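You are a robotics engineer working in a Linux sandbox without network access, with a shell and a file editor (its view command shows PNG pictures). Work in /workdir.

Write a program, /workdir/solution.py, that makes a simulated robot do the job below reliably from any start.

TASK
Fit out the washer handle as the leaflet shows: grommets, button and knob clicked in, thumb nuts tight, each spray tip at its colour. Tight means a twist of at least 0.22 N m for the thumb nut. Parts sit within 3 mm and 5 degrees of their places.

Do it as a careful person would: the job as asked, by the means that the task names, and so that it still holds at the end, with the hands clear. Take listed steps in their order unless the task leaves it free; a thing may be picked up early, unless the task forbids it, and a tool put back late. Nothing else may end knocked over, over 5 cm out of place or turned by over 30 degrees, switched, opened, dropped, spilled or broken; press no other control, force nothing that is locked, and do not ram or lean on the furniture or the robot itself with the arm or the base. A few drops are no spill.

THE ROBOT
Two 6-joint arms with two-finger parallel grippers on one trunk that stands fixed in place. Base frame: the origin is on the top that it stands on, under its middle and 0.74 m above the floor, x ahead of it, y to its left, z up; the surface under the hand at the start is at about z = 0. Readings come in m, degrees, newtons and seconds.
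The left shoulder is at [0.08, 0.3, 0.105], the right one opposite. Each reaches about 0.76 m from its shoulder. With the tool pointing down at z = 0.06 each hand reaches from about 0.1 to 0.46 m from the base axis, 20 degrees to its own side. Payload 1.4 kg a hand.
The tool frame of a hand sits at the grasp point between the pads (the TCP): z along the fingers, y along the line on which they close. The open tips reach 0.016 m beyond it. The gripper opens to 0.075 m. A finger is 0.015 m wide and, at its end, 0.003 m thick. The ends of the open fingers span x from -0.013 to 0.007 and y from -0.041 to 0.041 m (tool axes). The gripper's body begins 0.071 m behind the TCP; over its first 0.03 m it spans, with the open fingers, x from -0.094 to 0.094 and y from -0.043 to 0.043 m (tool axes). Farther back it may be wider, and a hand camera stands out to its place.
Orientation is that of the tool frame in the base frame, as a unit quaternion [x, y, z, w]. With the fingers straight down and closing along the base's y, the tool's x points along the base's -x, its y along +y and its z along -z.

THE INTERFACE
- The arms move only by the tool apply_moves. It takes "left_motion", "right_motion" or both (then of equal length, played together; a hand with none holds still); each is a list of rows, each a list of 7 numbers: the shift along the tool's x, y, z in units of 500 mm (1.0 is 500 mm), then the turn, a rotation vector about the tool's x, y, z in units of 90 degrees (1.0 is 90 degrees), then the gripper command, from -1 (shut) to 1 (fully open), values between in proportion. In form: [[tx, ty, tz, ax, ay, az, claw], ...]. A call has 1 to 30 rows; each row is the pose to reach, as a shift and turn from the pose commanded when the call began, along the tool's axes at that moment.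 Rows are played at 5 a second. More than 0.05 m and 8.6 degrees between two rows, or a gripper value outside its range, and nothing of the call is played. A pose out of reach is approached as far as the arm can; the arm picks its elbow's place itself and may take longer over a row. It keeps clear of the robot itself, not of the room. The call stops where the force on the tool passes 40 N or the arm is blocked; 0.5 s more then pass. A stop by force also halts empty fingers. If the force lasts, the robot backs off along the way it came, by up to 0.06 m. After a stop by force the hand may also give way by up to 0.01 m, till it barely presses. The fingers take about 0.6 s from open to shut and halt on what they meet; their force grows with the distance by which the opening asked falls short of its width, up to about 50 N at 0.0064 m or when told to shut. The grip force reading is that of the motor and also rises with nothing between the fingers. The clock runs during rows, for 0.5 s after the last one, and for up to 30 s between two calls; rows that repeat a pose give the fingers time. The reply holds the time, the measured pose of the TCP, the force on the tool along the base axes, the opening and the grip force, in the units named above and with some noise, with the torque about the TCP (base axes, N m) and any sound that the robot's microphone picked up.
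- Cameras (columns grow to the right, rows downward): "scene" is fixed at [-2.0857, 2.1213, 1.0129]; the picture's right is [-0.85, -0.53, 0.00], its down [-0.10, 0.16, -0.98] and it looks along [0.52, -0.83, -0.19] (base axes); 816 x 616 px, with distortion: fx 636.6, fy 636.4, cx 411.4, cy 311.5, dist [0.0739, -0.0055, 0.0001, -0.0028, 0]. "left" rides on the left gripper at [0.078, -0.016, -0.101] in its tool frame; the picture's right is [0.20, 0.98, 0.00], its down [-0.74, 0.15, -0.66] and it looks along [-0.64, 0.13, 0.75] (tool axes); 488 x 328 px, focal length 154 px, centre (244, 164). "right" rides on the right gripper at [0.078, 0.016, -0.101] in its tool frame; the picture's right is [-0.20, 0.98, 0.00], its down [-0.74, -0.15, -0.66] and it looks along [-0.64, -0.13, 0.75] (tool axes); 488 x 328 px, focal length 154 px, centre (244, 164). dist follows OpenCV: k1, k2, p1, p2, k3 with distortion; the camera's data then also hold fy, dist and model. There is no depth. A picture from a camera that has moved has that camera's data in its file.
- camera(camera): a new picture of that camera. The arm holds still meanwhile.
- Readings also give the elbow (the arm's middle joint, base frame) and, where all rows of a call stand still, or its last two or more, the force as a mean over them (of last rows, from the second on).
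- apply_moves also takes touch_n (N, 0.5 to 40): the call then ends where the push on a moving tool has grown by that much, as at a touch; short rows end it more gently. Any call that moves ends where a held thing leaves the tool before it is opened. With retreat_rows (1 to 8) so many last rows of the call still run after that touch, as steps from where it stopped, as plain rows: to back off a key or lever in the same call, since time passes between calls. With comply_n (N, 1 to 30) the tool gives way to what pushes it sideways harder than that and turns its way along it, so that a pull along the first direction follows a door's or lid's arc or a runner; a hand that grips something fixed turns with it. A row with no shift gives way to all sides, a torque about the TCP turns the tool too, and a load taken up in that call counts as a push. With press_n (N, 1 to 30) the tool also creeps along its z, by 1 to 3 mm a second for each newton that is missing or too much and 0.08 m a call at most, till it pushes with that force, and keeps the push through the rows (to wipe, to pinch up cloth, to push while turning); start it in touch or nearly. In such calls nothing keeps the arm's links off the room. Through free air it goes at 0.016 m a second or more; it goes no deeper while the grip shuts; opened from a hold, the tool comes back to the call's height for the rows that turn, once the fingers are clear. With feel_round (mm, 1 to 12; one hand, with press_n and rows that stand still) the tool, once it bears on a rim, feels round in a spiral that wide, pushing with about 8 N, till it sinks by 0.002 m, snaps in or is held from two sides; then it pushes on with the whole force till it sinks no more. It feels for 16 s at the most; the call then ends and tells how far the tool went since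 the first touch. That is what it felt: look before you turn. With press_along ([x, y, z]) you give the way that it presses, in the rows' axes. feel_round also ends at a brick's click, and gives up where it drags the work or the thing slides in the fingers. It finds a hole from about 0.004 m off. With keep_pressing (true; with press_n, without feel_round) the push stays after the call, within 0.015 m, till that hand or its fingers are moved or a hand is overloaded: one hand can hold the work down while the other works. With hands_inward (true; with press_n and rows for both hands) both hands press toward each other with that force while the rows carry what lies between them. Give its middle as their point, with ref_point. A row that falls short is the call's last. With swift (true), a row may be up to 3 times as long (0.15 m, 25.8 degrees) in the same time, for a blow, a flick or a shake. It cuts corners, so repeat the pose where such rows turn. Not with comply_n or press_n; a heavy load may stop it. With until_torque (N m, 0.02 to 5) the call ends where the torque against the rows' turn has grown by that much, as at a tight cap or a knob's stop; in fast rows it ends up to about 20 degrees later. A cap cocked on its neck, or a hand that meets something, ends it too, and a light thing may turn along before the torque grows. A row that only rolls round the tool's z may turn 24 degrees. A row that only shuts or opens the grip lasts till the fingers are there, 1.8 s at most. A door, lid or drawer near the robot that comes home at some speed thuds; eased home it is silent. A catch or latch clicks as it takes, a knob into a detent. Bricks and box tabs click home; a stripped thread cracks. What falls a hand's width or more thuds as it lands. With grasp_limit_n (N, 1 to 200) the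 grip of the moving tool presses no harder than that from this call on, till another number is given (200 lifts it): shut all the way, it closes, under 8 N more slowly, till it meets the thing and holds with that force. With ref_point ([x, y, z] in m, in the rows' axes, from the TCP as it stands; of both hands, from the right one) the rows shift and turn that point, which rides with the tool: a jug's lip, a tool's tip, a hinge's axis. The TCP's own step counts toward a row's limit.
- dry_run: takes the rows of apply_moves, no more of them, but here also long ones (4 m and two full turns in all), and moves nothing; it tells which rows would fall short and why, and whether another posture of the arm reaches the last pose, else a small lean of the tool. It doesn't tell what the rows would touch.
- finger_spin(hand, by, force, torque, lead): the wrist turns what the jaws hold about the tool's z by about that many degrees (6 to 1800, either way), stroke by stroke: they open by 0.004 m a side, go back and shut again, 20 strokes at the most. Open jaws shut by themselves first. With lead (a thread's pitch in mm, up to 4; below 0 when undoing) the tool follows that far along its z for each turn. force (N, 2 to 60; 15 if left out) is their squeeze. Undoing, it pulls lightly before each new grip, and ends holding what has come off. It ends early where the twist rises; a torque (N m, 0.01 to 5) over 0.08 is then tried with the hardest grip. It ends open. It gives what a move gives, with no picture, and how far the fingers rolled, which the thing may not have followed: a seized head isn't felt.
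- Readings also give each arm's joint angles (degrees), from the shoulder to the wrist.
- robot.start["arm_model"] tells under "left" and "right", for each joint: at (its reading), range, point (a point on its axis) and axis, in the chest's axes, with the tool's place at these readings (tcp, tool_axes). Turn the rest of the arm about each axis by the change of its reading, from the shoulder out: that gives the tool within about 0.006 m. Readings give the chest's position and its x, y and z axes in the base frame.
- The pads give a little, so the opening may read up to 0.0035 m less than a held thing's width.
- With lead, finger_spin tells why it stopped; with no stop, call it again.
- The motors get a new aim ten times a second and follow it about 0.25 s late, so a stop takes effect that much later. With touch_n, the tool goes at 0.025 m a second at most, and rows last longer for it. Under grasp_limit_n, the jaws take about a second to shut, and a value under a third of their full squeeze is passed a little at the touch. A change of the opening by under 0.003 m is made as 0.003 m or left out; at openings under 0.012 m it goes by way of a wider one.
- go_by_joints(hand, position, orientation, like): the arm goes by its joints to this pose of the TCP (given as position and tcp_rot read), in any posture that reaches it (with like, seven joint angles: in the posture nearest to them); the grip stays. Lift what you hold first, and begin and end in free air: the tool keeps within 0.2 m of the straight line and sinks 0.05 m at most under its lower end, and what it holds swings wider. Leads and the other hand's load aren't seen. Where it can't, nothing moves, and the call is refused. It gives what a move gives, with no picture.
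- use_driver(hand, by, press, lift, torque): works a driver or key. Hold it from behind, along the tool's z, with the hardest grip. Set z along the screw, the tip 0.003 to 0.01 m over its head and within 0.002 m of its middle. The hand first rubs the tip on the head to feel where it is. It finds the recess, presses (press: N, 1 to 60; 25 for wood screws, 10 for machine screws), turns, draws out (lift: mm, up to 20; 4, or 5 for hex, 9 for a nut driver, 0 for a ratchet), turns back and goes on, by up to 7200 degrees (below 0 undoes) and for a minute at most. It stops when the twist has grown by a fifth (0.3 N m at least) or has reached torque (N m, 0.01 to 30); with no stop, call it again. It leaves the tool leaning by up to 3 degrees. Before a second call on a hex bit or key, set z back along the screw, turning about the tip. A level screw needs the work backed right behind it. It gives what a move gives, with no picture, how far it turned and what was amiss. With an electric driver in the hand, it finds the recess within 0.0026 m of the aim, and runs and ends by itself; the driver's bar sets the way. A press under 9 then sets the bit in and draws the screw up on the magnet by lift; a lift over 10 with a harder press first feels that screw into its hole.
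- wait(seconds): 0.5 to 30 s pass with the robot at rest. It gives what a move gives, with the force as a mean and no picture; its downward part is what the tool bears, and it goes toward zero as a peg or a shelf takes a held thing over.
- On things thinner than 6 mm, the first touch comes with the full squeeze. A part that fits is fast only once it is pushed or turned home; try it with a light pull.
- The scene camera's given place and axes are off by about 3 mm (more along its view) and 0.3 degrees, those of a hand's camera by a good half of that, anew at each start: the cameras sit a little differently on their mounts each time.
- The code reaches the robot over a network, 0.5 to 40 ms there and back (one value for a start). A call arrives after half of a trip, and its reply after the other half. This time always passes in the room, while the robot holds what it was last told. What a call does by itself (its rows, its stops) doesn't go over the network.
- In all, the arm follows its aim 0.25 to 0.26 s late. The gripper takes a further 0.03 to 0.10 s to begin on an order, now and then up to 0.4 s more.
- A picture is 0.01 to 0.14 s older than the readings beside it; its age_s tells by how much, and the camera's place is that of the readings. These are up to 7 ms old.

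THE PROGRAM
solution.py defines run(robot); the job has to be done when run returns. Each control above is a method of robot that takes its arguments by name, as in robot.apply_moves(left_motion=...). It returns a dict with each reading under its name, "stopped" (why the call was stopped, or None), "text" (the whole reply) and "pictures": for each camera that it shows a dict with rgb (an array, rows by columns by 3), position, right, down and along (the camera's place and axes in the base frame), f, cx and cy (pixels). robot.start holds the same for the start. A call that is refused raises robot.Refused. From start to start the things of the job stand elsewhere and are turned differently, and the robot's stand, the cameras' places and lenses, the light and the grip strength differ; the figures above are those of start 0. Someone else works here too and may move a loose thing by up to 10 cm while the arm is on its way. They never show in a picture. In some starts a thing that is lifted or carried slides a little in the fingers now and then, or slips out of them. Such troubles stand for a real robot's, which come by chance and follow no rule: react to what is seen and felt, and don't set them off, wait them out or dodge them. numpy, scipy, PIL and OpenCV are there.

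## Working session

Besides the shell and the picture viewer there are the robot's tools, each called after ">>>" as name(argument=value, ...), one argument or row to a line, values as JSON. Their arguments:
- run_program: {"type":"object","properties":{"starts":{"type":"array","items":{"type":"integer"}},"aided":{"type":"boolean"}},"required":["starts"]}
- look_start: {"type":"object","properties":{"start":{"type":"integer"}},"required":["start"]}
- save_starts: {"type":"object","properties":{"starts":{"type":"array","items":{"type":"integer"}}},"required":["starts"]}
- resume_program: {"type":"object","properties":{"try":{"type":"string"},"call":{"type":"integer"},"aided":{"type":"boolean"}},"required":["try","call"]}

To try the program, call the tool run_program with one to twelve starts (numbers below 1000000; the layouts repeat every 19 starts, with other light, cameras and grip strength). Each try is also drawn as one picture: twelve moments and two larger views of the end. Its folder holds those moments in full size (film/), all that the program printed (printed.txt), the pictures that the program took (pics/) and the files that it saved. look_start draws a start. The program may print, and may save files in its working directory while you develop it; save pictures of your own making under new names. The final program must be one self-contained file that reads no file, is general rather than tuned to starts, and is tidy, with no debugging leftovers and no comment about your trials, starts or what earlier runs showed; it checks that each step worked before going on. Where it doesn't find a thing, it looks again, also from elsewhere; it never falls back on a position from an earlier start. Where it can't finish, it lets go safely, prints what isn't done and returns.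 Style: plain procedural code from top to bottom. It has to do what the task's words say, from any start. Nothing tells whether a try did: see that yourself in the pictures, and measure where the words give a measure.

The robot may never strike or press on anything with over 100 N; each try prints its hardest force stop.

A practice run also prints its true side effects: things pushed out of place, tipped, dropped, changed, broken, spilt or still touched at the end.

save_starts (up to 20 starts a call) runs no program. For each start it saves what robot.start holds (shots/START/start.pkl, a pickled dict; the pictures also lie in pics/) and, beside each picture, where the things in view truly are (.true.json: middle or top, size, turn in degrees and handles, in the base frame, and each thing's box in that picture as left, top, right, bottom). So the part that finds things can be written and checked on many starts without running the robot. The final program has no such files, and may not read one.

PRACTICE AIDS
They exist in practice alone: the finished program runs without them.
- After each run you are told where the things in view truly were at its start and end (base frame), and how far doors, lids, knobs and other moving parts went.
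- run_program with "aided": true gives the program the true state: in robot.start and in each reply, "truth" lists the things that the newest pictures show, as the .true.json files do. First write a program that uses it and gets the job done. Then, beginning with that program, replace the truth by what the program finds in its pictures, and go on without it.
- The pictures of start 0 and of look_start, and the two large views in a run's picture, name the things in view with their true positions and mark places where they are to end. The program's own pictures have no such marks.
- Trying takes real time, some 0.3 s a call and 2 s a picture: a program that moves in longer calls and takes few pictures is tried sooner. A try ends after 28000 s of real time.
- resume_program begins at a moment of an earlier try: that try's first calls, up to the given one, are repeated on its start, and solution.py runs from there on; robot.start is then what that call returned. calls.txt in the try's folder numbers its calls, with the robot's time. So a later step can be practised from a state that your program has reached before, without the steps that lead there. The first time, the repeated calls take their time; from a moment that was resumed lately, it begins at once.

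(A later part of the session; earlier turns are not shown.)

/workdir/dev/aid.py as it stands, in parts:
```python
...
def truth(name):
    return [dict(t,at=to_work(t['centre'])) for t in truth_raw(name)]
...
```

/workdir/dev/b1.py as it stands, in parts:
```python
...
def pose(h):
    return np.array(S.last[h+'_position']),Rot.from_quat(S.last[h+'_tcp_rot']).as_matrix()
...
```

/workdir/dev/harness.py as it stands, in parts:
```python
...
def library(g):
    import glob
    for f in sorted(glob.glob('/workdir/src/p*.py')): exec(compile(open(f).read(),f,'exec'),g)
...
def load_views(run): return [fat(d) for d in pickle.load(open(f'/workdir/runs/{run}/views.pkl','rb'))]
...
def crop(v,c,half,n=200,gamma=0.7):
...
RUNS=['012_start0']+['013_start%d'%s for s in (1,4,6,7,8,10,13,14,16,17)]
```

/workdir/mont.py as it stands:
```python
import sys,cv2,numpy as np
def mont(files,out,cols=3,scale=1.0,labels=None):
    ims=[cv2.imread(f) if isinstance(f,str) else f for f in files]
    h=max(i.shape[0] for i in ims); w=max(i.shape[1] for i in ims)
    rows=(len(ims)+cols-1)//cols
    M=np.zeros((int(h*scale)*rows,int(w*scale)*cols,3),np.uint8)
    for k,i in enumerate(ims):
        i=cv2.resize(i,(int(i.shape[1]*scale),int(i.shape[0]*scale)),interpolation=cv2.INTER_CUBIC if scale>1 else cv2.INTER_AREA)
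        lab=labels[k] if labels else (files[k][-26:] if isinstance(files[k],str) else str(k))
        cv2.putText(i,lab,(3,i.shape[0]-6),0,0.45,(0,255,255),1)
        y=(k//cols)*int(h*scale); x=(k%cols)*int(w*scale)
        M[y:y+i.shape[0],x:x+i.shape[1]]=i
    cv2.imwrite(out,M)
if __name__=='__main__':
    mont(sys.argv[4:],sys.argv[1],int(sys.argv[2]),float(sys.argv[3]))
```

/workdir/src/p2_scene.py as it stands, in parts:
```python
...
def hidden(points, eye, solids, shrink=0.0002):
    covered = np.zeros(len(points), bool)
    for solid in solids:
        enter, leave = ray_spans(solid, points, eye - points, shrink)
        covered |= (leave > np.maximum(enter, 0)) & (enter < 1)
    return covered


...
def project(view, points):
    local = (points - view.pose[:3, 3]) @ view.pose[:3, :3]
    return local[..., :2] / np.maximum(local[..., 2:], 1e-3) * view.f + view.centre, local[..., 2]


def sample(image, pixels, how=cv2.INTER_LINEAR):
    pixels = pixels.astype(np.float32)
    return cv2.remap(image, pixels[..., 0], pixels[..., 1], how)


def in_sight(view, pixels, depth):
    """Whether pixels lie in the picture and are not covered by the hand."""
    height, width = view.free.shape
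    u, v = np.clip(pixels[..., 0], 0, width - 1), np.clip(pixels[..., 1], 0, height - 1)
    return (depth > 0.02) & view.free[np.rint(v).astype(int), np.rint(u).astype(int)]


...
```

```bash
cd /workdir; cat src/p3_start.py; cat exp.sh; cat dev/harness.py dev/aid.py dev/e5.py
```

```text
# ---------------------------------------------------------------- the hand's shape and the room round it

# A finger from its tip up: height in the tool frame, its far edge and its thickness.
FINGER = np.array([(0.016, -0.006, 0.003), (0.011, -0.011, 0.0036), (0.004, -0.017, 0.0048), (-0.004, -0.022, 0.006),
                   (-0.013, -0.028, 0.0075), (-0.026, -0.042, 0.013), (-0.04, -0.06, 0.019), (-0.05, -0.098, 0.024),
                   (-0.07, -0.098, 0.024)])
FINGER_NEAR, FINGER_END = 0.0075, 0.016
FINGER_OUTLINES = [(-1, [(0.0075, 0.0129, -0.0287), (0.0075, 0.0072, -0.0138), (0.0075, 0.0036, 0.0112)]),
                   (-1, [(0.0075, 0.0030, 0.0127), (0.0075, 0.0007, 0.0131)]),
                   (-1, [(0.0031, 0, 0.0154), (-0.0103, 0, 0.0115), (-0.0163, 0, 0.0046), (-0.0246, 0, -0.0121)]),
                   (1, [(-0.0178, 0, 0.0022), (-0.0064, 0, 0.0141), (0.0009, 0, 0.0165)]),
                   (1, [(0.0075, -0.0008, 0.0126), (0.0075, 0.0018, 0.0138)]),
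                   (1, [(0.0075, 0.0033, 0.0109), (0.0075, 0.0059, -0.0112), (0.0075, 0.0101, -0.0232)])]


def finger_edges(side, width):
    edges = []
    for sign, outline in FINGER_OUTLINES:
        points = ((np.array(outline) + [-0.0002, width / 2, -0.0005]) * [1, sign * side, 1])[::-side]
        edges += [segment(a, b, 0.003 if len(outline) > 2 else 0.0007) for a, b in zip(points, points[1:])]
    return with_contrast(np.vstack(edges), (-1, -1, -1))


def free_of_hand(arm, width):
    """Which pixels of the hand's camera look past the hand."""
    camera = Record(pose=camera_mount(arm), f=job.focal, centre=(np.array(job.picture_size[::-1]) - 1) / 2)
    pieces = [list(itertools.product((-0.094, 0.008), (-0.05, 0.05), (-0.066, -0.1))),
              list(itertools.product((-0.075, -0.012), (-0.034, 0.034), (-0.1, -0.13))),
              list(itertools.product((-0.098, 0.008), (-0.025, 0.025), (-0.056, -0.07)))]
    for sign, k in itertools.product((-1, 1), range(len(FINGER) - 1)):
        pieces.append([(x, sign * (width / 2 + y), z) for z, far, thick in FINGER[k:k + 2]
                       for x in (far, FINGER_NEAR) for y in (0, thick)])
    hand = np.zeros(job.picture_size, np.uint8)
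    for piece in pieces:
        cv2.fillConvexPoly(hand, cv2.convexHull(np.rint(project(camera, np.array(piece))[0]).astype(np.int32)), 1)
    hand[:1] = hand[-1:] = hand[:, :1] = hand[:, -1:] = 1
    return cv2.dilate(hand, np.ones((5, 5), np.uint8)) == 0


def hand_balls(side, width):
    """Balls (x, y, z, radius) that cover the hand, in the tool frame."""
    balls = []
    for sign, (z, far, thick) in itertools.product((-1, 1), FINGER):
        for x in np.linspace(far, FINGER_NEAR, 2 + int((FINGER_NEAR - far) / (0.006 + thick))):
            balls += [(x, sign * (width / 2 + y), z, 0) for y in (0, thick)]
    balls += [(x, y, -0.078, 0.016) for x in (-0.08, -0.044, -0.008) for y in (-0.03, 0, 0.03)]
    balls += [(-0.044, 0, z, 0.036) for z in (-0.11, -0.14, -0.17, -0.2)]
    return np.array(balls + [(0.088, -0.018 * side, -0.11, 0.018), (0.04, -0.01 * side, -0.115, 0.01)])


def surroundings(arm, without=None):
    """The solids that an arm has to keep clear of."""
    other = job.right if arm is job.left else job.left
    solids = [BENCH] + FIXTURE + POSTS + BACKDROP + job.unexplored
    solids += placed([drum(0.05, 0, 0.1, x=0.06, y=0.3 * arm.side), drum(0.08, 0, 0.45, x=0.06, y=0.3 * other.side),
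                      drum(0.07, 0, 0.05), drum(0.04, 0, 0.9)], base_frame(arm.model))
    for part in job.parts:
        if part.pose is not None and part is not without and part is not arm.held:
            solids += placed(part.kind.solids, part.pose)
    return solids


def gap_of(balls, radii, solids, limit=0.05):
    """The least distance, up to a limit, from each row of balls to any of the solids."""
    gaps = np.full(balls.shape[:-1], limit)
    low, high = balls - (radii + limit)[..., None], balls + (radii + limit)[..., None]
    for solid in solids:
        corners = np.array(list(itertools.product(*zip(solid.low, solid.high))))
        corners = corners if solid.pose is None else apply(solid.pose, corners)
        a, b = corners.min(0), corners.max(0)
        near = (low[..., 2] < b[2]) & (low[..., 1] < b[1]) & (high[..., 1] > a[1])
        near &= (low[..., 0] < b[0]) & (high[..., 0] > a[0])
        if near.any():
            gaps[near] = np.minimum(gaps[near], distance_to(solid, balls[near]) - np.broadcast_to(radii, near.shape)[near])
    return gaps.min(-1)


def spread_over(poses, points):
    return np.einsum("nij,pj->npi", poses[:, :3, :3], points[:, :3]) + poses[:, None, :3, 3]


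def room(arm, poses, width, solids, load=None, limit=0.03):
    """The room that the hand, its load and the arm's links have in each of the tool poses."""
    hand = hand_balls(arm.side, width)
    if load is not None:
        hand = np.vstack([hand, np.c_[load, np.zeros(len(load))]])
    q = np.nan_to_num(rough_joints(arm, poses))
    outward, base = np.c_[np.cos(q[:, 0]), np.sin(q[:, 0]), 0 * q[:, 0]], base_frame(arm.model)
    shoulder = apply(base, [0.06, 0.3 * arm.side, 0.105] + 0.02 * outward)
    elbow = shoulder + UPPER_ARM * (np.sin(q[:, 1:2]) * outward @ base[:3, :3].T + np.cos(q[:, 1:2]) * UP)
    balls, upper = spread_over(poses, hand), unit(elbow - shoulder)[:, None]
    forearm = elbow[:, None] + np.linspace(0, 0.9, 7)[:, None] * (balls[:, len(hand_balls(1, 0)) - 3] - elbow)[:, None]
    along = np.clip(np.sum((balls - shoulder[:, None]) * upper, -1), 0, UPPER_ARM)
    own = (norm(balls - shoulder[:, None] - along[..., None] * upper) - hand[:, 3]).min(1) - 0.035
    gaps = gap_of(np.hstack([balls, forearm]), np.r_[hand[:, 3], [0.035] * 7], solids, limit)
    return np.minimum(gaps, own)


def load_of(arm):
    return None if arm.held is None else apply(arm.grip, arm.held.kind.skin)


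# ---------------------------------------------------------------- going from place to place


def raised(q, rise, draw=0.0):
    """Joint angles with the wrist higher and drawn in, the tool leaning only where it has to."""
    x, _, z = rot_y(q[1]) @ [0, 0, UPPER_ARM] + rot_y(q[1] + q[2]) @ FOREARM + [-draw, 0, rise]
    a, b = UPPER_ARM, norm(FOREARM)
    x = min(x, np.sqrt(max(max(a + b - 0.012, np.hypot(x + draw, z - rise)) ** 2 - z * z, 0.01)))
    d = min(np.hypot(x, z), a + b - 1e-4)
    q1 = np.arctan2(x, z) - np.arccos((a * a + d * d - b * b) / (2 * a * d))
    q2 = np.pi - np.arccos((a * a + b * b - d * d) / (2 * a * b)) - np.arctan2(FOREARM[0], FOREARM[2])
    return np.clip([q[0], q1, q2, q[1] + q[2] + q[3] - q1 - q2, q[4], q[5]], JOINT_LOW, JOINT_HIGH)


def poses_of(arm, path):
    return np.array([arm.fix @ true_chain(arm, q, 0.0)[2] for q in path])


def joint_line(arm, a, b):
    step = step_between(*poses_of(arm, [a, b]))
    count = int(max(norm(step[:3]) / 0.04, np.abs(b - a).max() / (7 * DEG), norm(step[3:]) / (7 * DEG))) + 1
    return [a + (b - a) * (k + 1) / count for k in range(count)]


def lifting(q, rise):
    return [raised(q, h) for h in (0.008, 0.018, 0.032, 0.055, 0.085, 0.12) if h < rise - 0.005] + [raised(q, rise)]


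def travel(arm, goal, width=None, margin=0.02):
    """Go to a pose over whatever stands in the way: straight up, across and straight down."""
    if not arm.anchored:
        anchor(arm)
    end = joints_for(arm, goal)
    if joint_room(end) < -2 * DEG:
        return False
    end, solids, best = np.clip(end, JOINT_LOW, JOINT_HIGH), surroundings(arm), (-1.0, None)
    heights = [tool_pose(arm)[2, 3], goal[2, 3]]
    widest = arm.width if width is None else max(width, arm.width)
    for draw, height in itertools.product((0, 0.08), (0.0, 0.07, 0.09, 0.11, 0.13, 0.15, 0.18, 0.22)):
        up = [arm.q] + lifting(arm.q, max(height - heights[0], 0))
        down = lifting(end, max(height - heights[1], 0))[::-1] + [end]
        middle = raised((up[-1] + down[0]) / 2, 0, draw)
        across = [up[-1]] + joint_line(arm, up[-1], middle) + joint_line(arm, middle, down[0])
        gap = room(arm, poses_of(arm, across), widest, solids, load_of(arm)).min()
        if gap > best[0] + 0.002:
            best = gap, up[1:], across[1:] + down[1:]
        if gap >= margin:
            break
    if best[0] < 0.004:
        return False
    aims, count = with_friction(arm, best[1] + best[2]), len(best[1])
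    if width is not None and count > 1:
        return play(arm, aims[:count]) and play(arm, aims[count:] + aims[-1:], width)
    return play(arm, aims + aims[-1:], width)


def park(arm):
    """Draw an arm back over its own side, where it is in nobody's way."""
    if not arm.parked:
        arm.parked = travel(arm, base_frame(arm.model) @ frame([0.24, 0.5 * arm.side, 0.17],
                                                               tool_axes(25 * DEG * arm.side, 12 * DEG)))


def use(arm):
    park(job.right if arm is job.left else job.left)
    arm.parked = False


# ---------------------------------------------------------------- choosing where to look from


def view_poses(arm, targets, count, ranges):
    """Random reachable tool poses from which the camera has one of the targets in sight."""
    random, base = job.random, base_frame(arm.model)
    aims = targets[random.integers(len(targets), size=count)]
    bearing = aims - apply(base, [0.06, 0.3 * arm.side, 0])
    bearing = np.arctan2(bearing[:, 1], bearing[:, 0])
    angles = np.c_[bearing, random.uniform([-25, -20, -110], [25, 40, 110], (count, 3)) * DEG]
    axes = (Rotation.from_euler("ZY", angles[:, [0, 2]] * [1, -1]) * Rotation.from_euler("XZ", angles[:, [1, 3]] * [0.6, 1]))
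    poses = np.tile(np.eye(4), (count, 1, 1))
    poses[:, :3, :3] = axes.as_matrix() @ FINGERS_DOWN
    rays = unit(np.c_[random.uniform([-0.9, -0.8], [0.9, -0.1], (count, 2)), np.ones(count)])
    sights = apply(arm.mount, rays * random.uniform(*ranges, (count, 1)))
    poses[:, :3, 3] = aims - np.einsum("nij,nj->ni", poses[:, :3, :3], sights)
    return poses[joint_room(rough_joints(arm, poses)) > 4 * DEG]


def sharpness(cameras, free, targets):
    """Pixels per millimetre with which each camera sees each target; zero where it doesn't."""
    local = np.einsum("nji,ntj->nti", cameras[:, :3, :3], targets - cameras[:, None, :3, 3])
    depth = np.maximum(local[..., 2], 1e-3)
    pixels = local[..., :2] / depth[..., None] * job.focal + np.array(job.picture_size[::-1]) / 2
    roomy = Record(free=cv2.erode(free.astype(np.uint8), np.ones((25, 25), np.uint8)) > 0)
    return in_sight(roomy, pixels, depth) * job.focal / 1000 / np.sqrt(depth * norm(local))


def best_view(arms, targets, merit, ranges=(0.15, 0.3), count=1200):
    """The arm and the tool pose whose view of the targets has the most merit."""
    best = (0.0, None, None)
    for arm in arms:
        poses = view_poses(arm, targets, count, ranges)
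        cameras = poses @ arm.mount
        quality = sharpness(cameras, free_of_hand(arm, arm.width), targets)
        solids, order = surroundings(arm), np.argsort(-merit(arm, poses, quality))
        for k in range(0, len(order), 40):
            batch = order[k:k + 40]
            clear = batch[room(arm, poses[batch], OPEN_WIDTH, solids, load_of(arm)) > 0.022][:8]
            for n in clear:
                quality[n, hidden(targets, cameras[n, :3, 3], FIXTURE)] = 0
            if len(clear):
                values = merit(arm, poses[clear], quality[clear]) * (1.0 if not arm.parked else 0.85)
                if values.max() > best[0]:
                    best = values.max(), arm, poses[clear[values.argmax()]]
                break
    return best


def look_from(arm, pose):
    use(arm)
    return look(arm) if travel(arm, pose) else None


# ---------------------------------------------------------------- getting ready


def go_unsighted(arm, position, axes):
    """Move high over the bench by the readings alone."""
    q = solve_joints(arm.side, frame(position, axes))
    if joint_room(q) > 0:
        play(arm, [raised(arm.q, max(0.15 - chain(arm.side, arm.q)[2][2, 3], 0)), q, q], 0.0)


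def find_bearings(arm):
    """Find the panel with this arm's camera and calibrate the arm on it."""
    labels = np.array([[LABEL_X, y, PANEL_Z] for _, y in TIP_HOLES] + [[-0.09, y, PANEL_Z] for y in (-0.15, 0, 0.15)])
    other = job.right if arm is job.left else job.left
    for attempt in range(6):
        if other.sightings:
            arm.mean[:5] = arm.model[:5] = other.model[:5]
            _, _, pose = best_view([arm], labels, lambda a, poses, seen: np.minimum(seen, 0.7).sum(1), (0.22, 0.35))
            use(arm)
            if pose is None or not travel(arm, pose, 0.0):
                continue
        else:
            x, y, heading = [(0.28, 0.15, -15), (0.24, 0.25, -10), (0.24, 0.05, -25)][attempt % 3]
            go_unsighted(arm, [x - 0.04 * (attempt // 3), y * arm.side, 0.15], tool_axes(heading * DEG * arm.side, 3 * DEG))
        if find_panel(arm):
            break
    else:
        return False
    set_grip(arm, OPEN_WIDTH)

    def novelty(arm, poses, seen):
        apart = norm(rough_joints(arm, poses)[:, None] - np.array([sighting[0] for sighting in arm.sightings])).min(1)
        return np.minimum(seen, 0.9).sum(1) * np.minimum(apart / (0.5 + 0.25 * len(arm.sightings)), 1)

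    for _ in range(4):
        _, _, pose = best_view([arm], labels, novelty)
        view = pose is not None and look_from(arm, pose)
        if view:
            sight_fingers(view)
    recalibrate(arm)
    return True


def begin(robot):
    picture = robot.start["pictures"]["left"]
    job.robot, job.random, job.focal = robot, np.random.default_rng(0), picture["f"]
    job.picture_size, job.views, job.parts = picture["rgb"].shape[:2], [], []
    job.unexplored = [box(-0.3, 0.3, -0.6, 0.6, 0, 0.095)]
    job.left, job.right = job.arms = make_arm("left", 1), make_arm("right", -1)
    take_readings(robot.start)
    for arm in job.arms:
        anchor(arm)
        go_unsighted(arm, [0.24, 0.5 * arm.side, 0.17], tool_axes(25 * DEG * arm.side, 12 * DEG))
    job.right.parked = True
    return find_bearings(job.left) and find_bearings(job.right)


def survey(spots, need=1.3):
    """Look until every spot has been seen well enough. Gives the views."""
    lack, views = np.full(len(spots), need), []
    for _ in range(14):
        wanted = lack > 0.25
        if not wanted.any():
            break
        gain, arm, pose = best_view(job.arms, spots[wanted], lambda arm, poses, seen: np.minimum(
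            np.minimum(seen, 0.8) * (seen > 0.42), lack[wanted]).sum(1), (0.2, 0.32))
        if gain < 0.012 * len(spots):
            break
        view = look_from(arm, pose)
        if view:
            if arm.width > 0.07 and len(arm.finger_sightings) < 8:
                sight_fingers(view)
            seen = sharpness(view.pose[None], view.free, spots)[0] * ~hidden(spots, view.pose[:3, 3], FIXTURE)
            lack -= np.minimum(seen, 0.8) * (seen > 0.42)
            views.append(view)
    return views


def spots_in(xs, ys):
    """A grid of places just over the bench, the board and the panel."""
    spots = np.array([(x, y, 0.0) for x in np.arange(*xs, 0.03) for y in np.arange(*ys, 0.03)])
    spots[:, 2] = floor_under(spots) + 0.01
    return spots[gap_of(spots[:, None], np.zeros(1), BACKDROP) > 0]


def floor_under(points):
    """The height of the bench or the fixture under each point."""
    height = np.zeros(points.shape[:-1])
    for solid in FIXTURE:
        over = np.all((points[..., :2] > solid.low[:2]) & (points[..., :2] < solid.high[:2]), -1)
        height = np.where(over, np.maximum(height, solid.high[2]), height)
    return height
#!/bin/bash
# exp.sh dev/eN.py : make solution.py run an experiment with the library
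cat > /workdir/solution.py <<F
import sys; sys.path.insert(0,'/workdir/dev')
from harness import *
library(globals())
exec(compile(open('/workdir/dev/aid.py').read(),'aid.py','exec'))
exec(compile(open('/workdir/$1').read(),'$1','exec'))
def run(robot):
    r=Recorder(robot)
    try: experiment(r)
    except Exception as e: print('CRASH',repr(e),[(os.path.basename(f.filename),f.lineno,f.name) for f in traceback.extract_tb(e.__traceback__)[1:]])
    finally:
        r.dump(); pickle.dump([slim(v) for v in job.views],open('views.pkl','wb')); print('cpu',round(time.process_time()-r.cpu,1))
F
import pickle, time, os, sys, traceback, numpy as np, cv2
np.set_printoptions(precision=4,suppress=True,linewidth=200)
class Recorder:
    """Logs calls and replies; keeps truth aside."""
    def __init__(s,robot):
        s.r=robot; s.Refused=robot.Refused; s.start=robot.start; s.log=[('start',{},s.pack(robot.start))]; s.truths=[]; s.note(robot.start); s.cpu=time.process_time()
    def note(s,r):
        t=r.get('truth')
        if t: s.truths.append(t['things'] if isinstance(t,dict) else t)
    def pack(s,r):
        r=dict(r)
        if r.get('pictures'): r['pictures']={k:dict(p,rgb=cv2.imencode('.png',p['rgb'])[1]) for k,p in r['pictures'].items()}
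        return r
    def __getattr__(s,name):
        def f(**k):
            try: r=getattr(s.r,name)(**k)
            except s.Refused as e:
                s.log.append((name,k,{'refused':str(e)})); raise
            s.log.append((name,k,s.pack(r))); s.note(r); return r
        return f
    def dump(s): pickle.dump(s.log,open('log.pkl','wb'))
def unpack(r):
    r=dict(r)
    if r.get('pictures'): r['pictures']={k:dict(p,rgb=cv2.imdecode(p['rgb'],1)) for k,p in r['pictures'].items()}
    return r
class Replay:
    class Refused(Exception): pass
    class End(BaseException): pass
    def __init__(s,run,stop=None):
        s.log=pickle.load(open(f'/workdir/runs/{run}/log.pkl','rb')); s.start=unpack(s.log[0][2]); s.i=0; s.stop=stop or len(s.log); s.truths=[]
        Recorder.note(s,s.start)
    def __getattr__(s,name):
        def f(**k):
            s.i+=1
            if s.i>=s.stop: raise s.End()
            n,k0,r=s.log[s.i]
            if n!=name: print('DIVERGED',s.i,n,name); raise s.End()
            if 'refused' in r: raise s.Refused(r['refused'])
            Recorder.note(s,r); return unpack(r)
        return f
def library(g):
    import glob
    for f in sorted(glob.glob('/workdir/src/p*.py')): exec(compile(open(f).read(),f,'exec'),g)
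def slim(view):
    d={k:v for k,v in vars(view).items() if k not in('arm','image') and not k.startswith('_')}
    d['name']=view.arm.name; d['png']=cv2.imencode('.png',view.image.astype('u1'))[1]; d['free']=cv2.imencode('.png',view.free.astype('u1'))[1]; d.pop('maps',None)
    return d
def fat(d):
    from types import SimpleNamespace as R
    v=R(**d); v.image=cv2.imdecode(v.png,1).astype('f4'); v.free=cv2.imdecode(v.free,0)>0; v.arm=R(name=v.name,side=1 if v.name=='left' else -1); return v
def load_views(run): return [fat(d) for d in pickle.load(open(f'/workdir/runs/{run}/views.pkl','rb'))]
def up(im): return np.ascontiguousarray(im[::-1,::-1,::-1]).astype('u1')
sys.path.insert(0,'/workdir')
from mont import mont
def overlay(v,P,k=2,col=(255,0,255),im=None):
    if im is None: im=cv2.resize(np.ascontiguousarray(v.image[...,::-1]).astype('u1'),None,fx=k,fy=k,interpolation=cv2.INTER_CUBIC)
    Q=(P[:,:3]-v.pose[:3,3])@v.pose[:3,:3]; Q=Q[Q[:,2]>0.01]; p=((Q[:,:2]/Q[:,2:]*v.f+v.centre+0.5)*k-0.5).round().astype(int)
    p=p[(p[:,0]>=0)&(p[:,0]<im.shape[1]-1)&(p[:,1]>=0)&(p[:,1]<im.shape[0]-1)]
    im[p[:,1],p[:,0]]=col
    if k>=2: im[p[:,1]+1,p[:,0]]=col; im[p[:,1],p[:,0]+1]=col
    return im
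def flip(im): return im[::-1,::-1].copy()
def crop(v,c,half,n=200,gamma=0.7):
    z=c-v.pose[:3,3]; z=z/np.linalg.norm(z); x=np.cross(z,[0,0,1.]); x/=np.linalg.norm(x); y=np.cross(z,x); a=np.linspace(-half,half,n)
    Q=(c+a[None,:,None]*x+a[:,None,None]*y-v.pose[:3,3])@v.pose[:3,:3]; p=(Q[...,:2]/np.maximum(Q[...,2:],1e-3)*v.f+v.centre).astype('f4')
    im=np.clip(cv2.remap(v.image,p[...,0],p[...,1],cv2.INTER_CUBIC),0,255)
    im=(255*(im[...,::-1]/255)**gamma).astype('u1').copy()
    def pix(P):
        d=P[:,:3]-v.pose[:3,3]; d=d*(np.linalg.norm(c-v.pose[:3,3])/(d@z))[:,None]
        return ((np.c_[d@x,d@y]+half)/(2*half)*(n-1)).round().astype(int)
    return im,pix
def dots(im,p,col=(255,0,255)):
    for x,y in p:
        if 0<=x<im.shape[1]-1 and 0<=y<im.shape[0]-1: im[y:y+2,x:x+2]=col
    return im
RUNS=['012_start0']+['013_start%d'%s for s in (1,4,6,7,8,10,13,14,16,17)]
_snapshot=snapshot
def snapshot(arm):
    n=len(job.robot.truths); v=_snapshot(arm); v.truth=job.robot.truths[-1] if len(job.robot.truths)>n else None
    v.call=len(job.robot.log)-1; v.tag=getattr(job,'tag',''); v.tool=tool_pose(arm); v.mount=camera_mount(arm); v.handle=truth_raw('washer handle')[:1]; return v
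def truth_raw(name):
    for t in job.robot.truths[::-1]:
        o=[x for x in t if x['name']==name]
        if o: return o
    return []
def to_work(p,h=None):
    h=h or truth_raw('washer handle')[0]
    return rot_z(-(h['yaw']+90)*DEG)@(np.array(p)-[h['centre'][0],h['centre'][1],0])+[0.024,0,0]
def truth(name):
    return [dict(t,at=to_work(t['centre'])) for t in truth_raw(name)]
PART_NAMES=('spray tip','hose hook','gun holder','tip cleaner','grommet','thumb nut','stop button','soap knob')
def all_truth():
    out=[]
    for T in job.robot.truths[::-1]:
        for t in T:
            if t['name'] in PART_NAMES and not any(o['name']==t['name'] and norm(np.array(o['centre'])-t['centre'])<0.008 for o in out): out.append(dict(t,at=to_work(t['centre'])))
    return out
def experiment(robot):
    ok=begin(robot); n0=len(job.views)
    if not ok: print('NO BEARINGS'); return
    job.tag='survey'
    survey(spots_in((-0.22,0.24),(-0.5,-0.19))); n1=len(job.views); survey(spots_in((-0.22,0.24),(0.2,0.52)))
    T=all_truth(); print(len(T),'parts; views',n0,n1,len(job.views),'unfit',sum(not v.fitted for v in job.views),round(job.reply['clock']))
    pickle.dump(T,open('truth.pkl','wb'))
    job.unexplored=[]
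    for t in T: job.parts.append(Record(pose=frame(t['at']*[1,1,0]),kind=Record(solids=[drum(max(t['size'])/2+0.004,t['foot_top_z'][0],t['foot_top_z'][1])])))
    job.tag='close'
    for t in sorted(T,key=lambda t:t['at'][1]):
        ways=[]; odd=t['tilt']>12
        for k in range(4 if odd else 2 if t['name'] not in('spray tip','grommet') else 1):
            def merit(arm,poses,seen):
                d=unit((poses@arm.mount)[:,:3,3]-t['at'])
                return np.minimum(seen[:,0],2.2)*np.prod([np.minimum(norm(d-w),1) for w in ways+[UP]],0)
            g,arm,pose=best_view([job.left if t['at'][1]>0 else job.right],t['at'][None],merit,(0.07,0.2))
            if pose is None: print('no view',t['name']); continue
            v=look_from(arm,pose)
            if v: v.target=t; ways.append(unit(v.pose[:3,3]-t['at']))
            else: print('no travel',t['name'],job.reply['stopped'])
    print('unfit',sum(not v.fitted for v in job.views),len(job.views))
```

View /workdir/start0/pics/000_left.png

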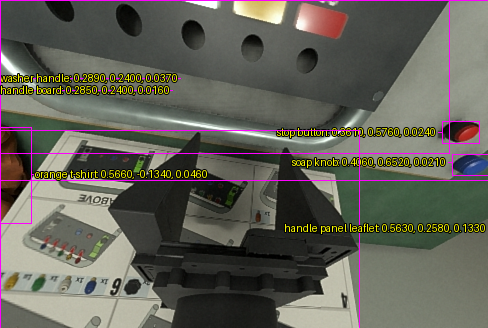

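```bash
cd /workdir; cat mont.py; ls runs; ls pics; cd dev; cat > t3.py <<'E'
from harness import *; library(globals())
import collections
tiles=collections.defaultdict(list)
for run in RUNS:
    for v in load_views(run):
        t=getattr(v,'target',None)
        if t: 
            im,pix=crop(v,t['at'],max(t['size'])*0.75+0.004,n=120); tiles[t['name']].append(im)
for k,v in tiles.items(): print(k,len(v))
import random; random.seed(1)
rows=[]
for k,v in tiles.items():
    random.shuffle(v); rows.append(np.hstack(v[:12]))
cv2.imwrite('/tmp/m.png',np.vstack(rows))
E
python t3.py
```

```text
import sys,cv2,numpy as np
def mont(files,out,cols=3,scale=1.0,labels=None):
    ims=[cv2.imread(f) if isinstance(f,str) else f for f in files]
    h=max(i.shape[0] for i in ims); w=max(i.shape[1] for i in ims)
    rows=(len(ims)+cols-1)//cols
    M=np.zeros((int(h*scale)*rows,int(w*scale)*cols,3),np.uint8)
    for k,i in enumerate(ims):
        i=cv2.resize(i,(int(i.shape[1]*scale),int(i.shape[0]*scale)),interpolation=cv2.INTER_CUBIC if scale>1 else cv2.INTER_AREA)
        lab=labels[k] if labels else (files[k][-26:] if isinstance(files[k],str) else str(k))
        cv2.putText(i,lab,(3,i.shape[0]-6),0,0.45,(0,255,255),1)
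        y=(k//cols)*int(h*scale); x=(k%cols)*int(w*scale)
        M[y:y+i.shape[0],x:x+i.shape[1]]=i
    cv2.imwrite(out,M)
if __name__=='__main__':
    mont(sys.argv[4:],sys.argv[1],int(sys.argv[2]),float(sys.argv[3]))
002_start1
003_start1
004_start1
005_start0
005_start1
005_start3
005_start8
006_start1
007_start3
008_start3
009_start3
010_start3
011_start0
011_start13
012_start0
013_start1
013_start10
013_start13
013_start14
013_start16
013_start17
013_start4
013_start6
013_start7
013_start8
spray tip 61
grommet 53
tip cleaner 23
thumb nut 46
stop button 28
hose hook 26
soap knob 24
gun holder 24
```

View /tmp/m.png

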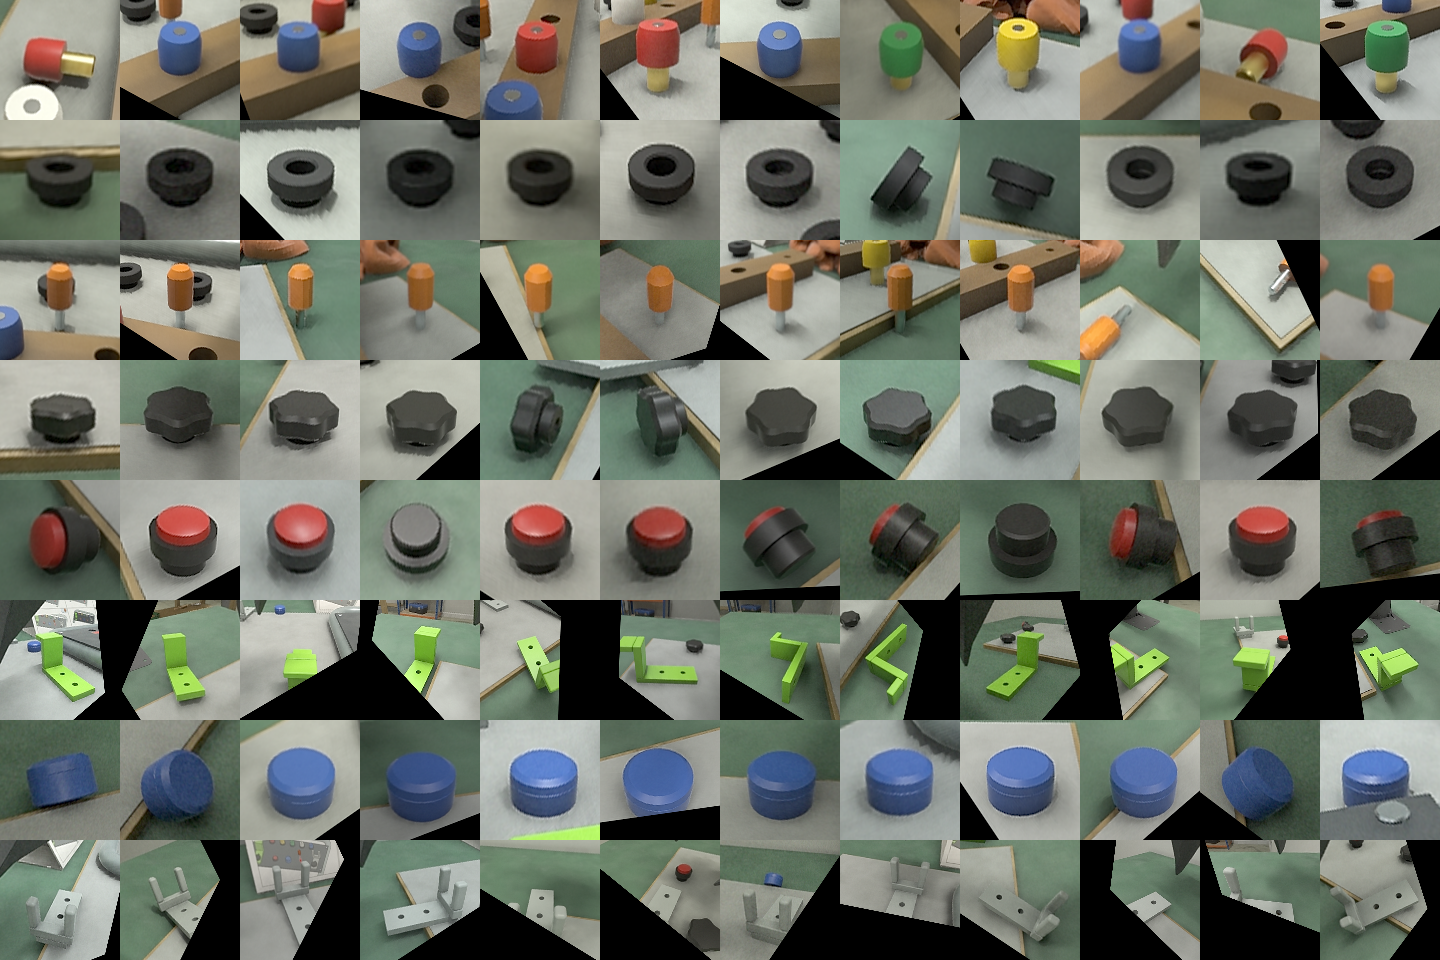

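```bash
cd /workdir/dev; cat > t3.py <<'E'
from harness import *; library(globals())
import collections
tiles=collections.defaultdict(list)
for run in RUNS:
    V=load_views(run); mats={'left':[],'right':[]}
    g=np.array([(x,y,BOARD_Z) for x in np.arange(-0.13,0.17,0.01) for y in np.arange(-0.42,0.42,0.01) if abs(y)>0.22])
    for v in V:
        p,d=project(v,g); k=in_sight(v,p,d)&~hidden(g,v.pose[:3,3],FIXTURE)
        if k.sum()>100: mats[v.name].append(np.median(sample(v.image,p[k][None])[0],0))
        t=getattr(v,'target',None)
        if t and t['name'] in('hose hook','gun holder'):
            im,pix=crop(v,t['at'],max(t['size'])*0.7,n=280,gamma=0.9); tiles[t['name']].append(((im.sum(2)==0).mean(),im))
    print(run,*[(k,np.median(m,0).round(),np.percentile(np.array(m)[:,1],[0,20,80,100]).round()) for k,m in mats.items()])
rows=[]
for k,v in tiles.items():
    v.sort(key=lambda a:a[0]); v=[a[1] for a in v]; rows.append(np.hstack(v[:5])); rows.append(np.hstack(v[5:10]))
cv2.imwrite('/tmp/m.png',np.vstack(rows))
E
python t3.py; python - <<'E'
import pickle
for t in pickle.load(open('/workdir/runs/013_start4/truth.pkl','rb')):
    if t['name'] in('hose hook','gun holder','thumb nut'): print(t)
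E
```

```text
012_start0 ('left', array([127., 128., 117.], dtype=float32), array([ 98., 118., 142., 167.])) ('right', array([129., 127., 115.], dtype=float32), array([ 81., 114., 146., 164.]))
013_start1 ('left', array([141., 142., 131.], dtype=float32), array([111., 128., 156., 162.])) ('right', array([142., 143., 131.], dtype=float32), array([ 95., 116., 157., 170.]))
013_start4 ('left', array([127., 129., 124.], dtype=float32), array([ 99., 116., 137., 148.])) ('right', array([139., 137., 128.], dtype=float32), array([ 99., 120., 146., 160.]))
013_start6 ('left', array([154., 158., 141.], dtype=float32), array([138., 146., 173., 188.])) ('right', array([160., 164., 149.], dtype=float32), array([114., 144., 185., 206.]))
013_start7 ('left', array([143., 151., 142.], dtype=float32), array([123., 141., 164., 166.])) ('right', array([130., 133., 122.], dtype=float32), array([103., 117., 155., 182.]))
013_start8 ('left', array([164., 172., 166.], dtype=float32), array([143., 157., 184., 196.])) ('right', array([151., 154., 149.], dtype=float32), array([111., 137., 169., 183.]))
013_start10 ('left', array([112., 115., 103.], dtype=float32), array([ 96., 109., 125., 128.])) ('right', array([111., 118., 107.], dtype=float32), array([ 78., 100., 125., 132.]))
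013_start13 ('left', array([178., 180., 167.], dtype=float32), array([134., 158., 187., 195.])) ('right', array([147., 156., 146.], dtype=float32), array([106., 140., 164., 178.]))
013_start14 ('left', array([137., 138., 121.], dtype=float32), array([105., 128., 146., 156.])) ('right', array([140., 140., 117.], dtype=float32), array([ 97., 111., 159., 175.]))
013_start16 ('left', array([149., 151., 143.], dtype=float32), array([137., 147., 164., 173.])) ('right', array([156., 154., 142.], dtype=float32), array([ 49., 142., 160., 176.]))
013_start17 ('left', array([143., 143., 131.], dtype=float32), array([123., 132., 158., 180.])) ('right', array([143., 143., 127.], dtype=float32), array([106., 131., 155., 179.]))
{'name': 'hose hook', 'centre': [0.232, 0.433, 0.04], 'size': [0.032, 0.102, 0.055], 'yaw': 103.0, 'tilt': 0, 'foot_top_z': [0.012, 0.067], 'at': array([-0.083,  0.293,  0.04 ])}
{'name': 'gun holder', 'centre': [0.443, 0.387, 0.038], 'size': [0.044, 0.082, 0.052], 'yaw': -89.0, 'tilt': 0, 'foot_top_z': [0.012, 0.064], 'at': array([0.128, 0.247, 0.038])}
{'name': 'thumb nut', 'centre': [0.274, 0.527, 0.021], 'size': [0.034, 0.034, 0.018], 'yaw': -164.0, 'tilt': 0, 'foot_top_z': [0.012, 0.03], 'at': array([-0.041,  0.387,  0.021])}
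{'name': 'thumb nut', 'centre': [0.339, 0.504, 0.021], 'size': [0.034, 0.034, 0.018], 'yaw': 22.0, 'tilt': 0, 'foot_top_z': [0.012, 0.03], 'at': array([0.024, 0.364, 0.021])}
```

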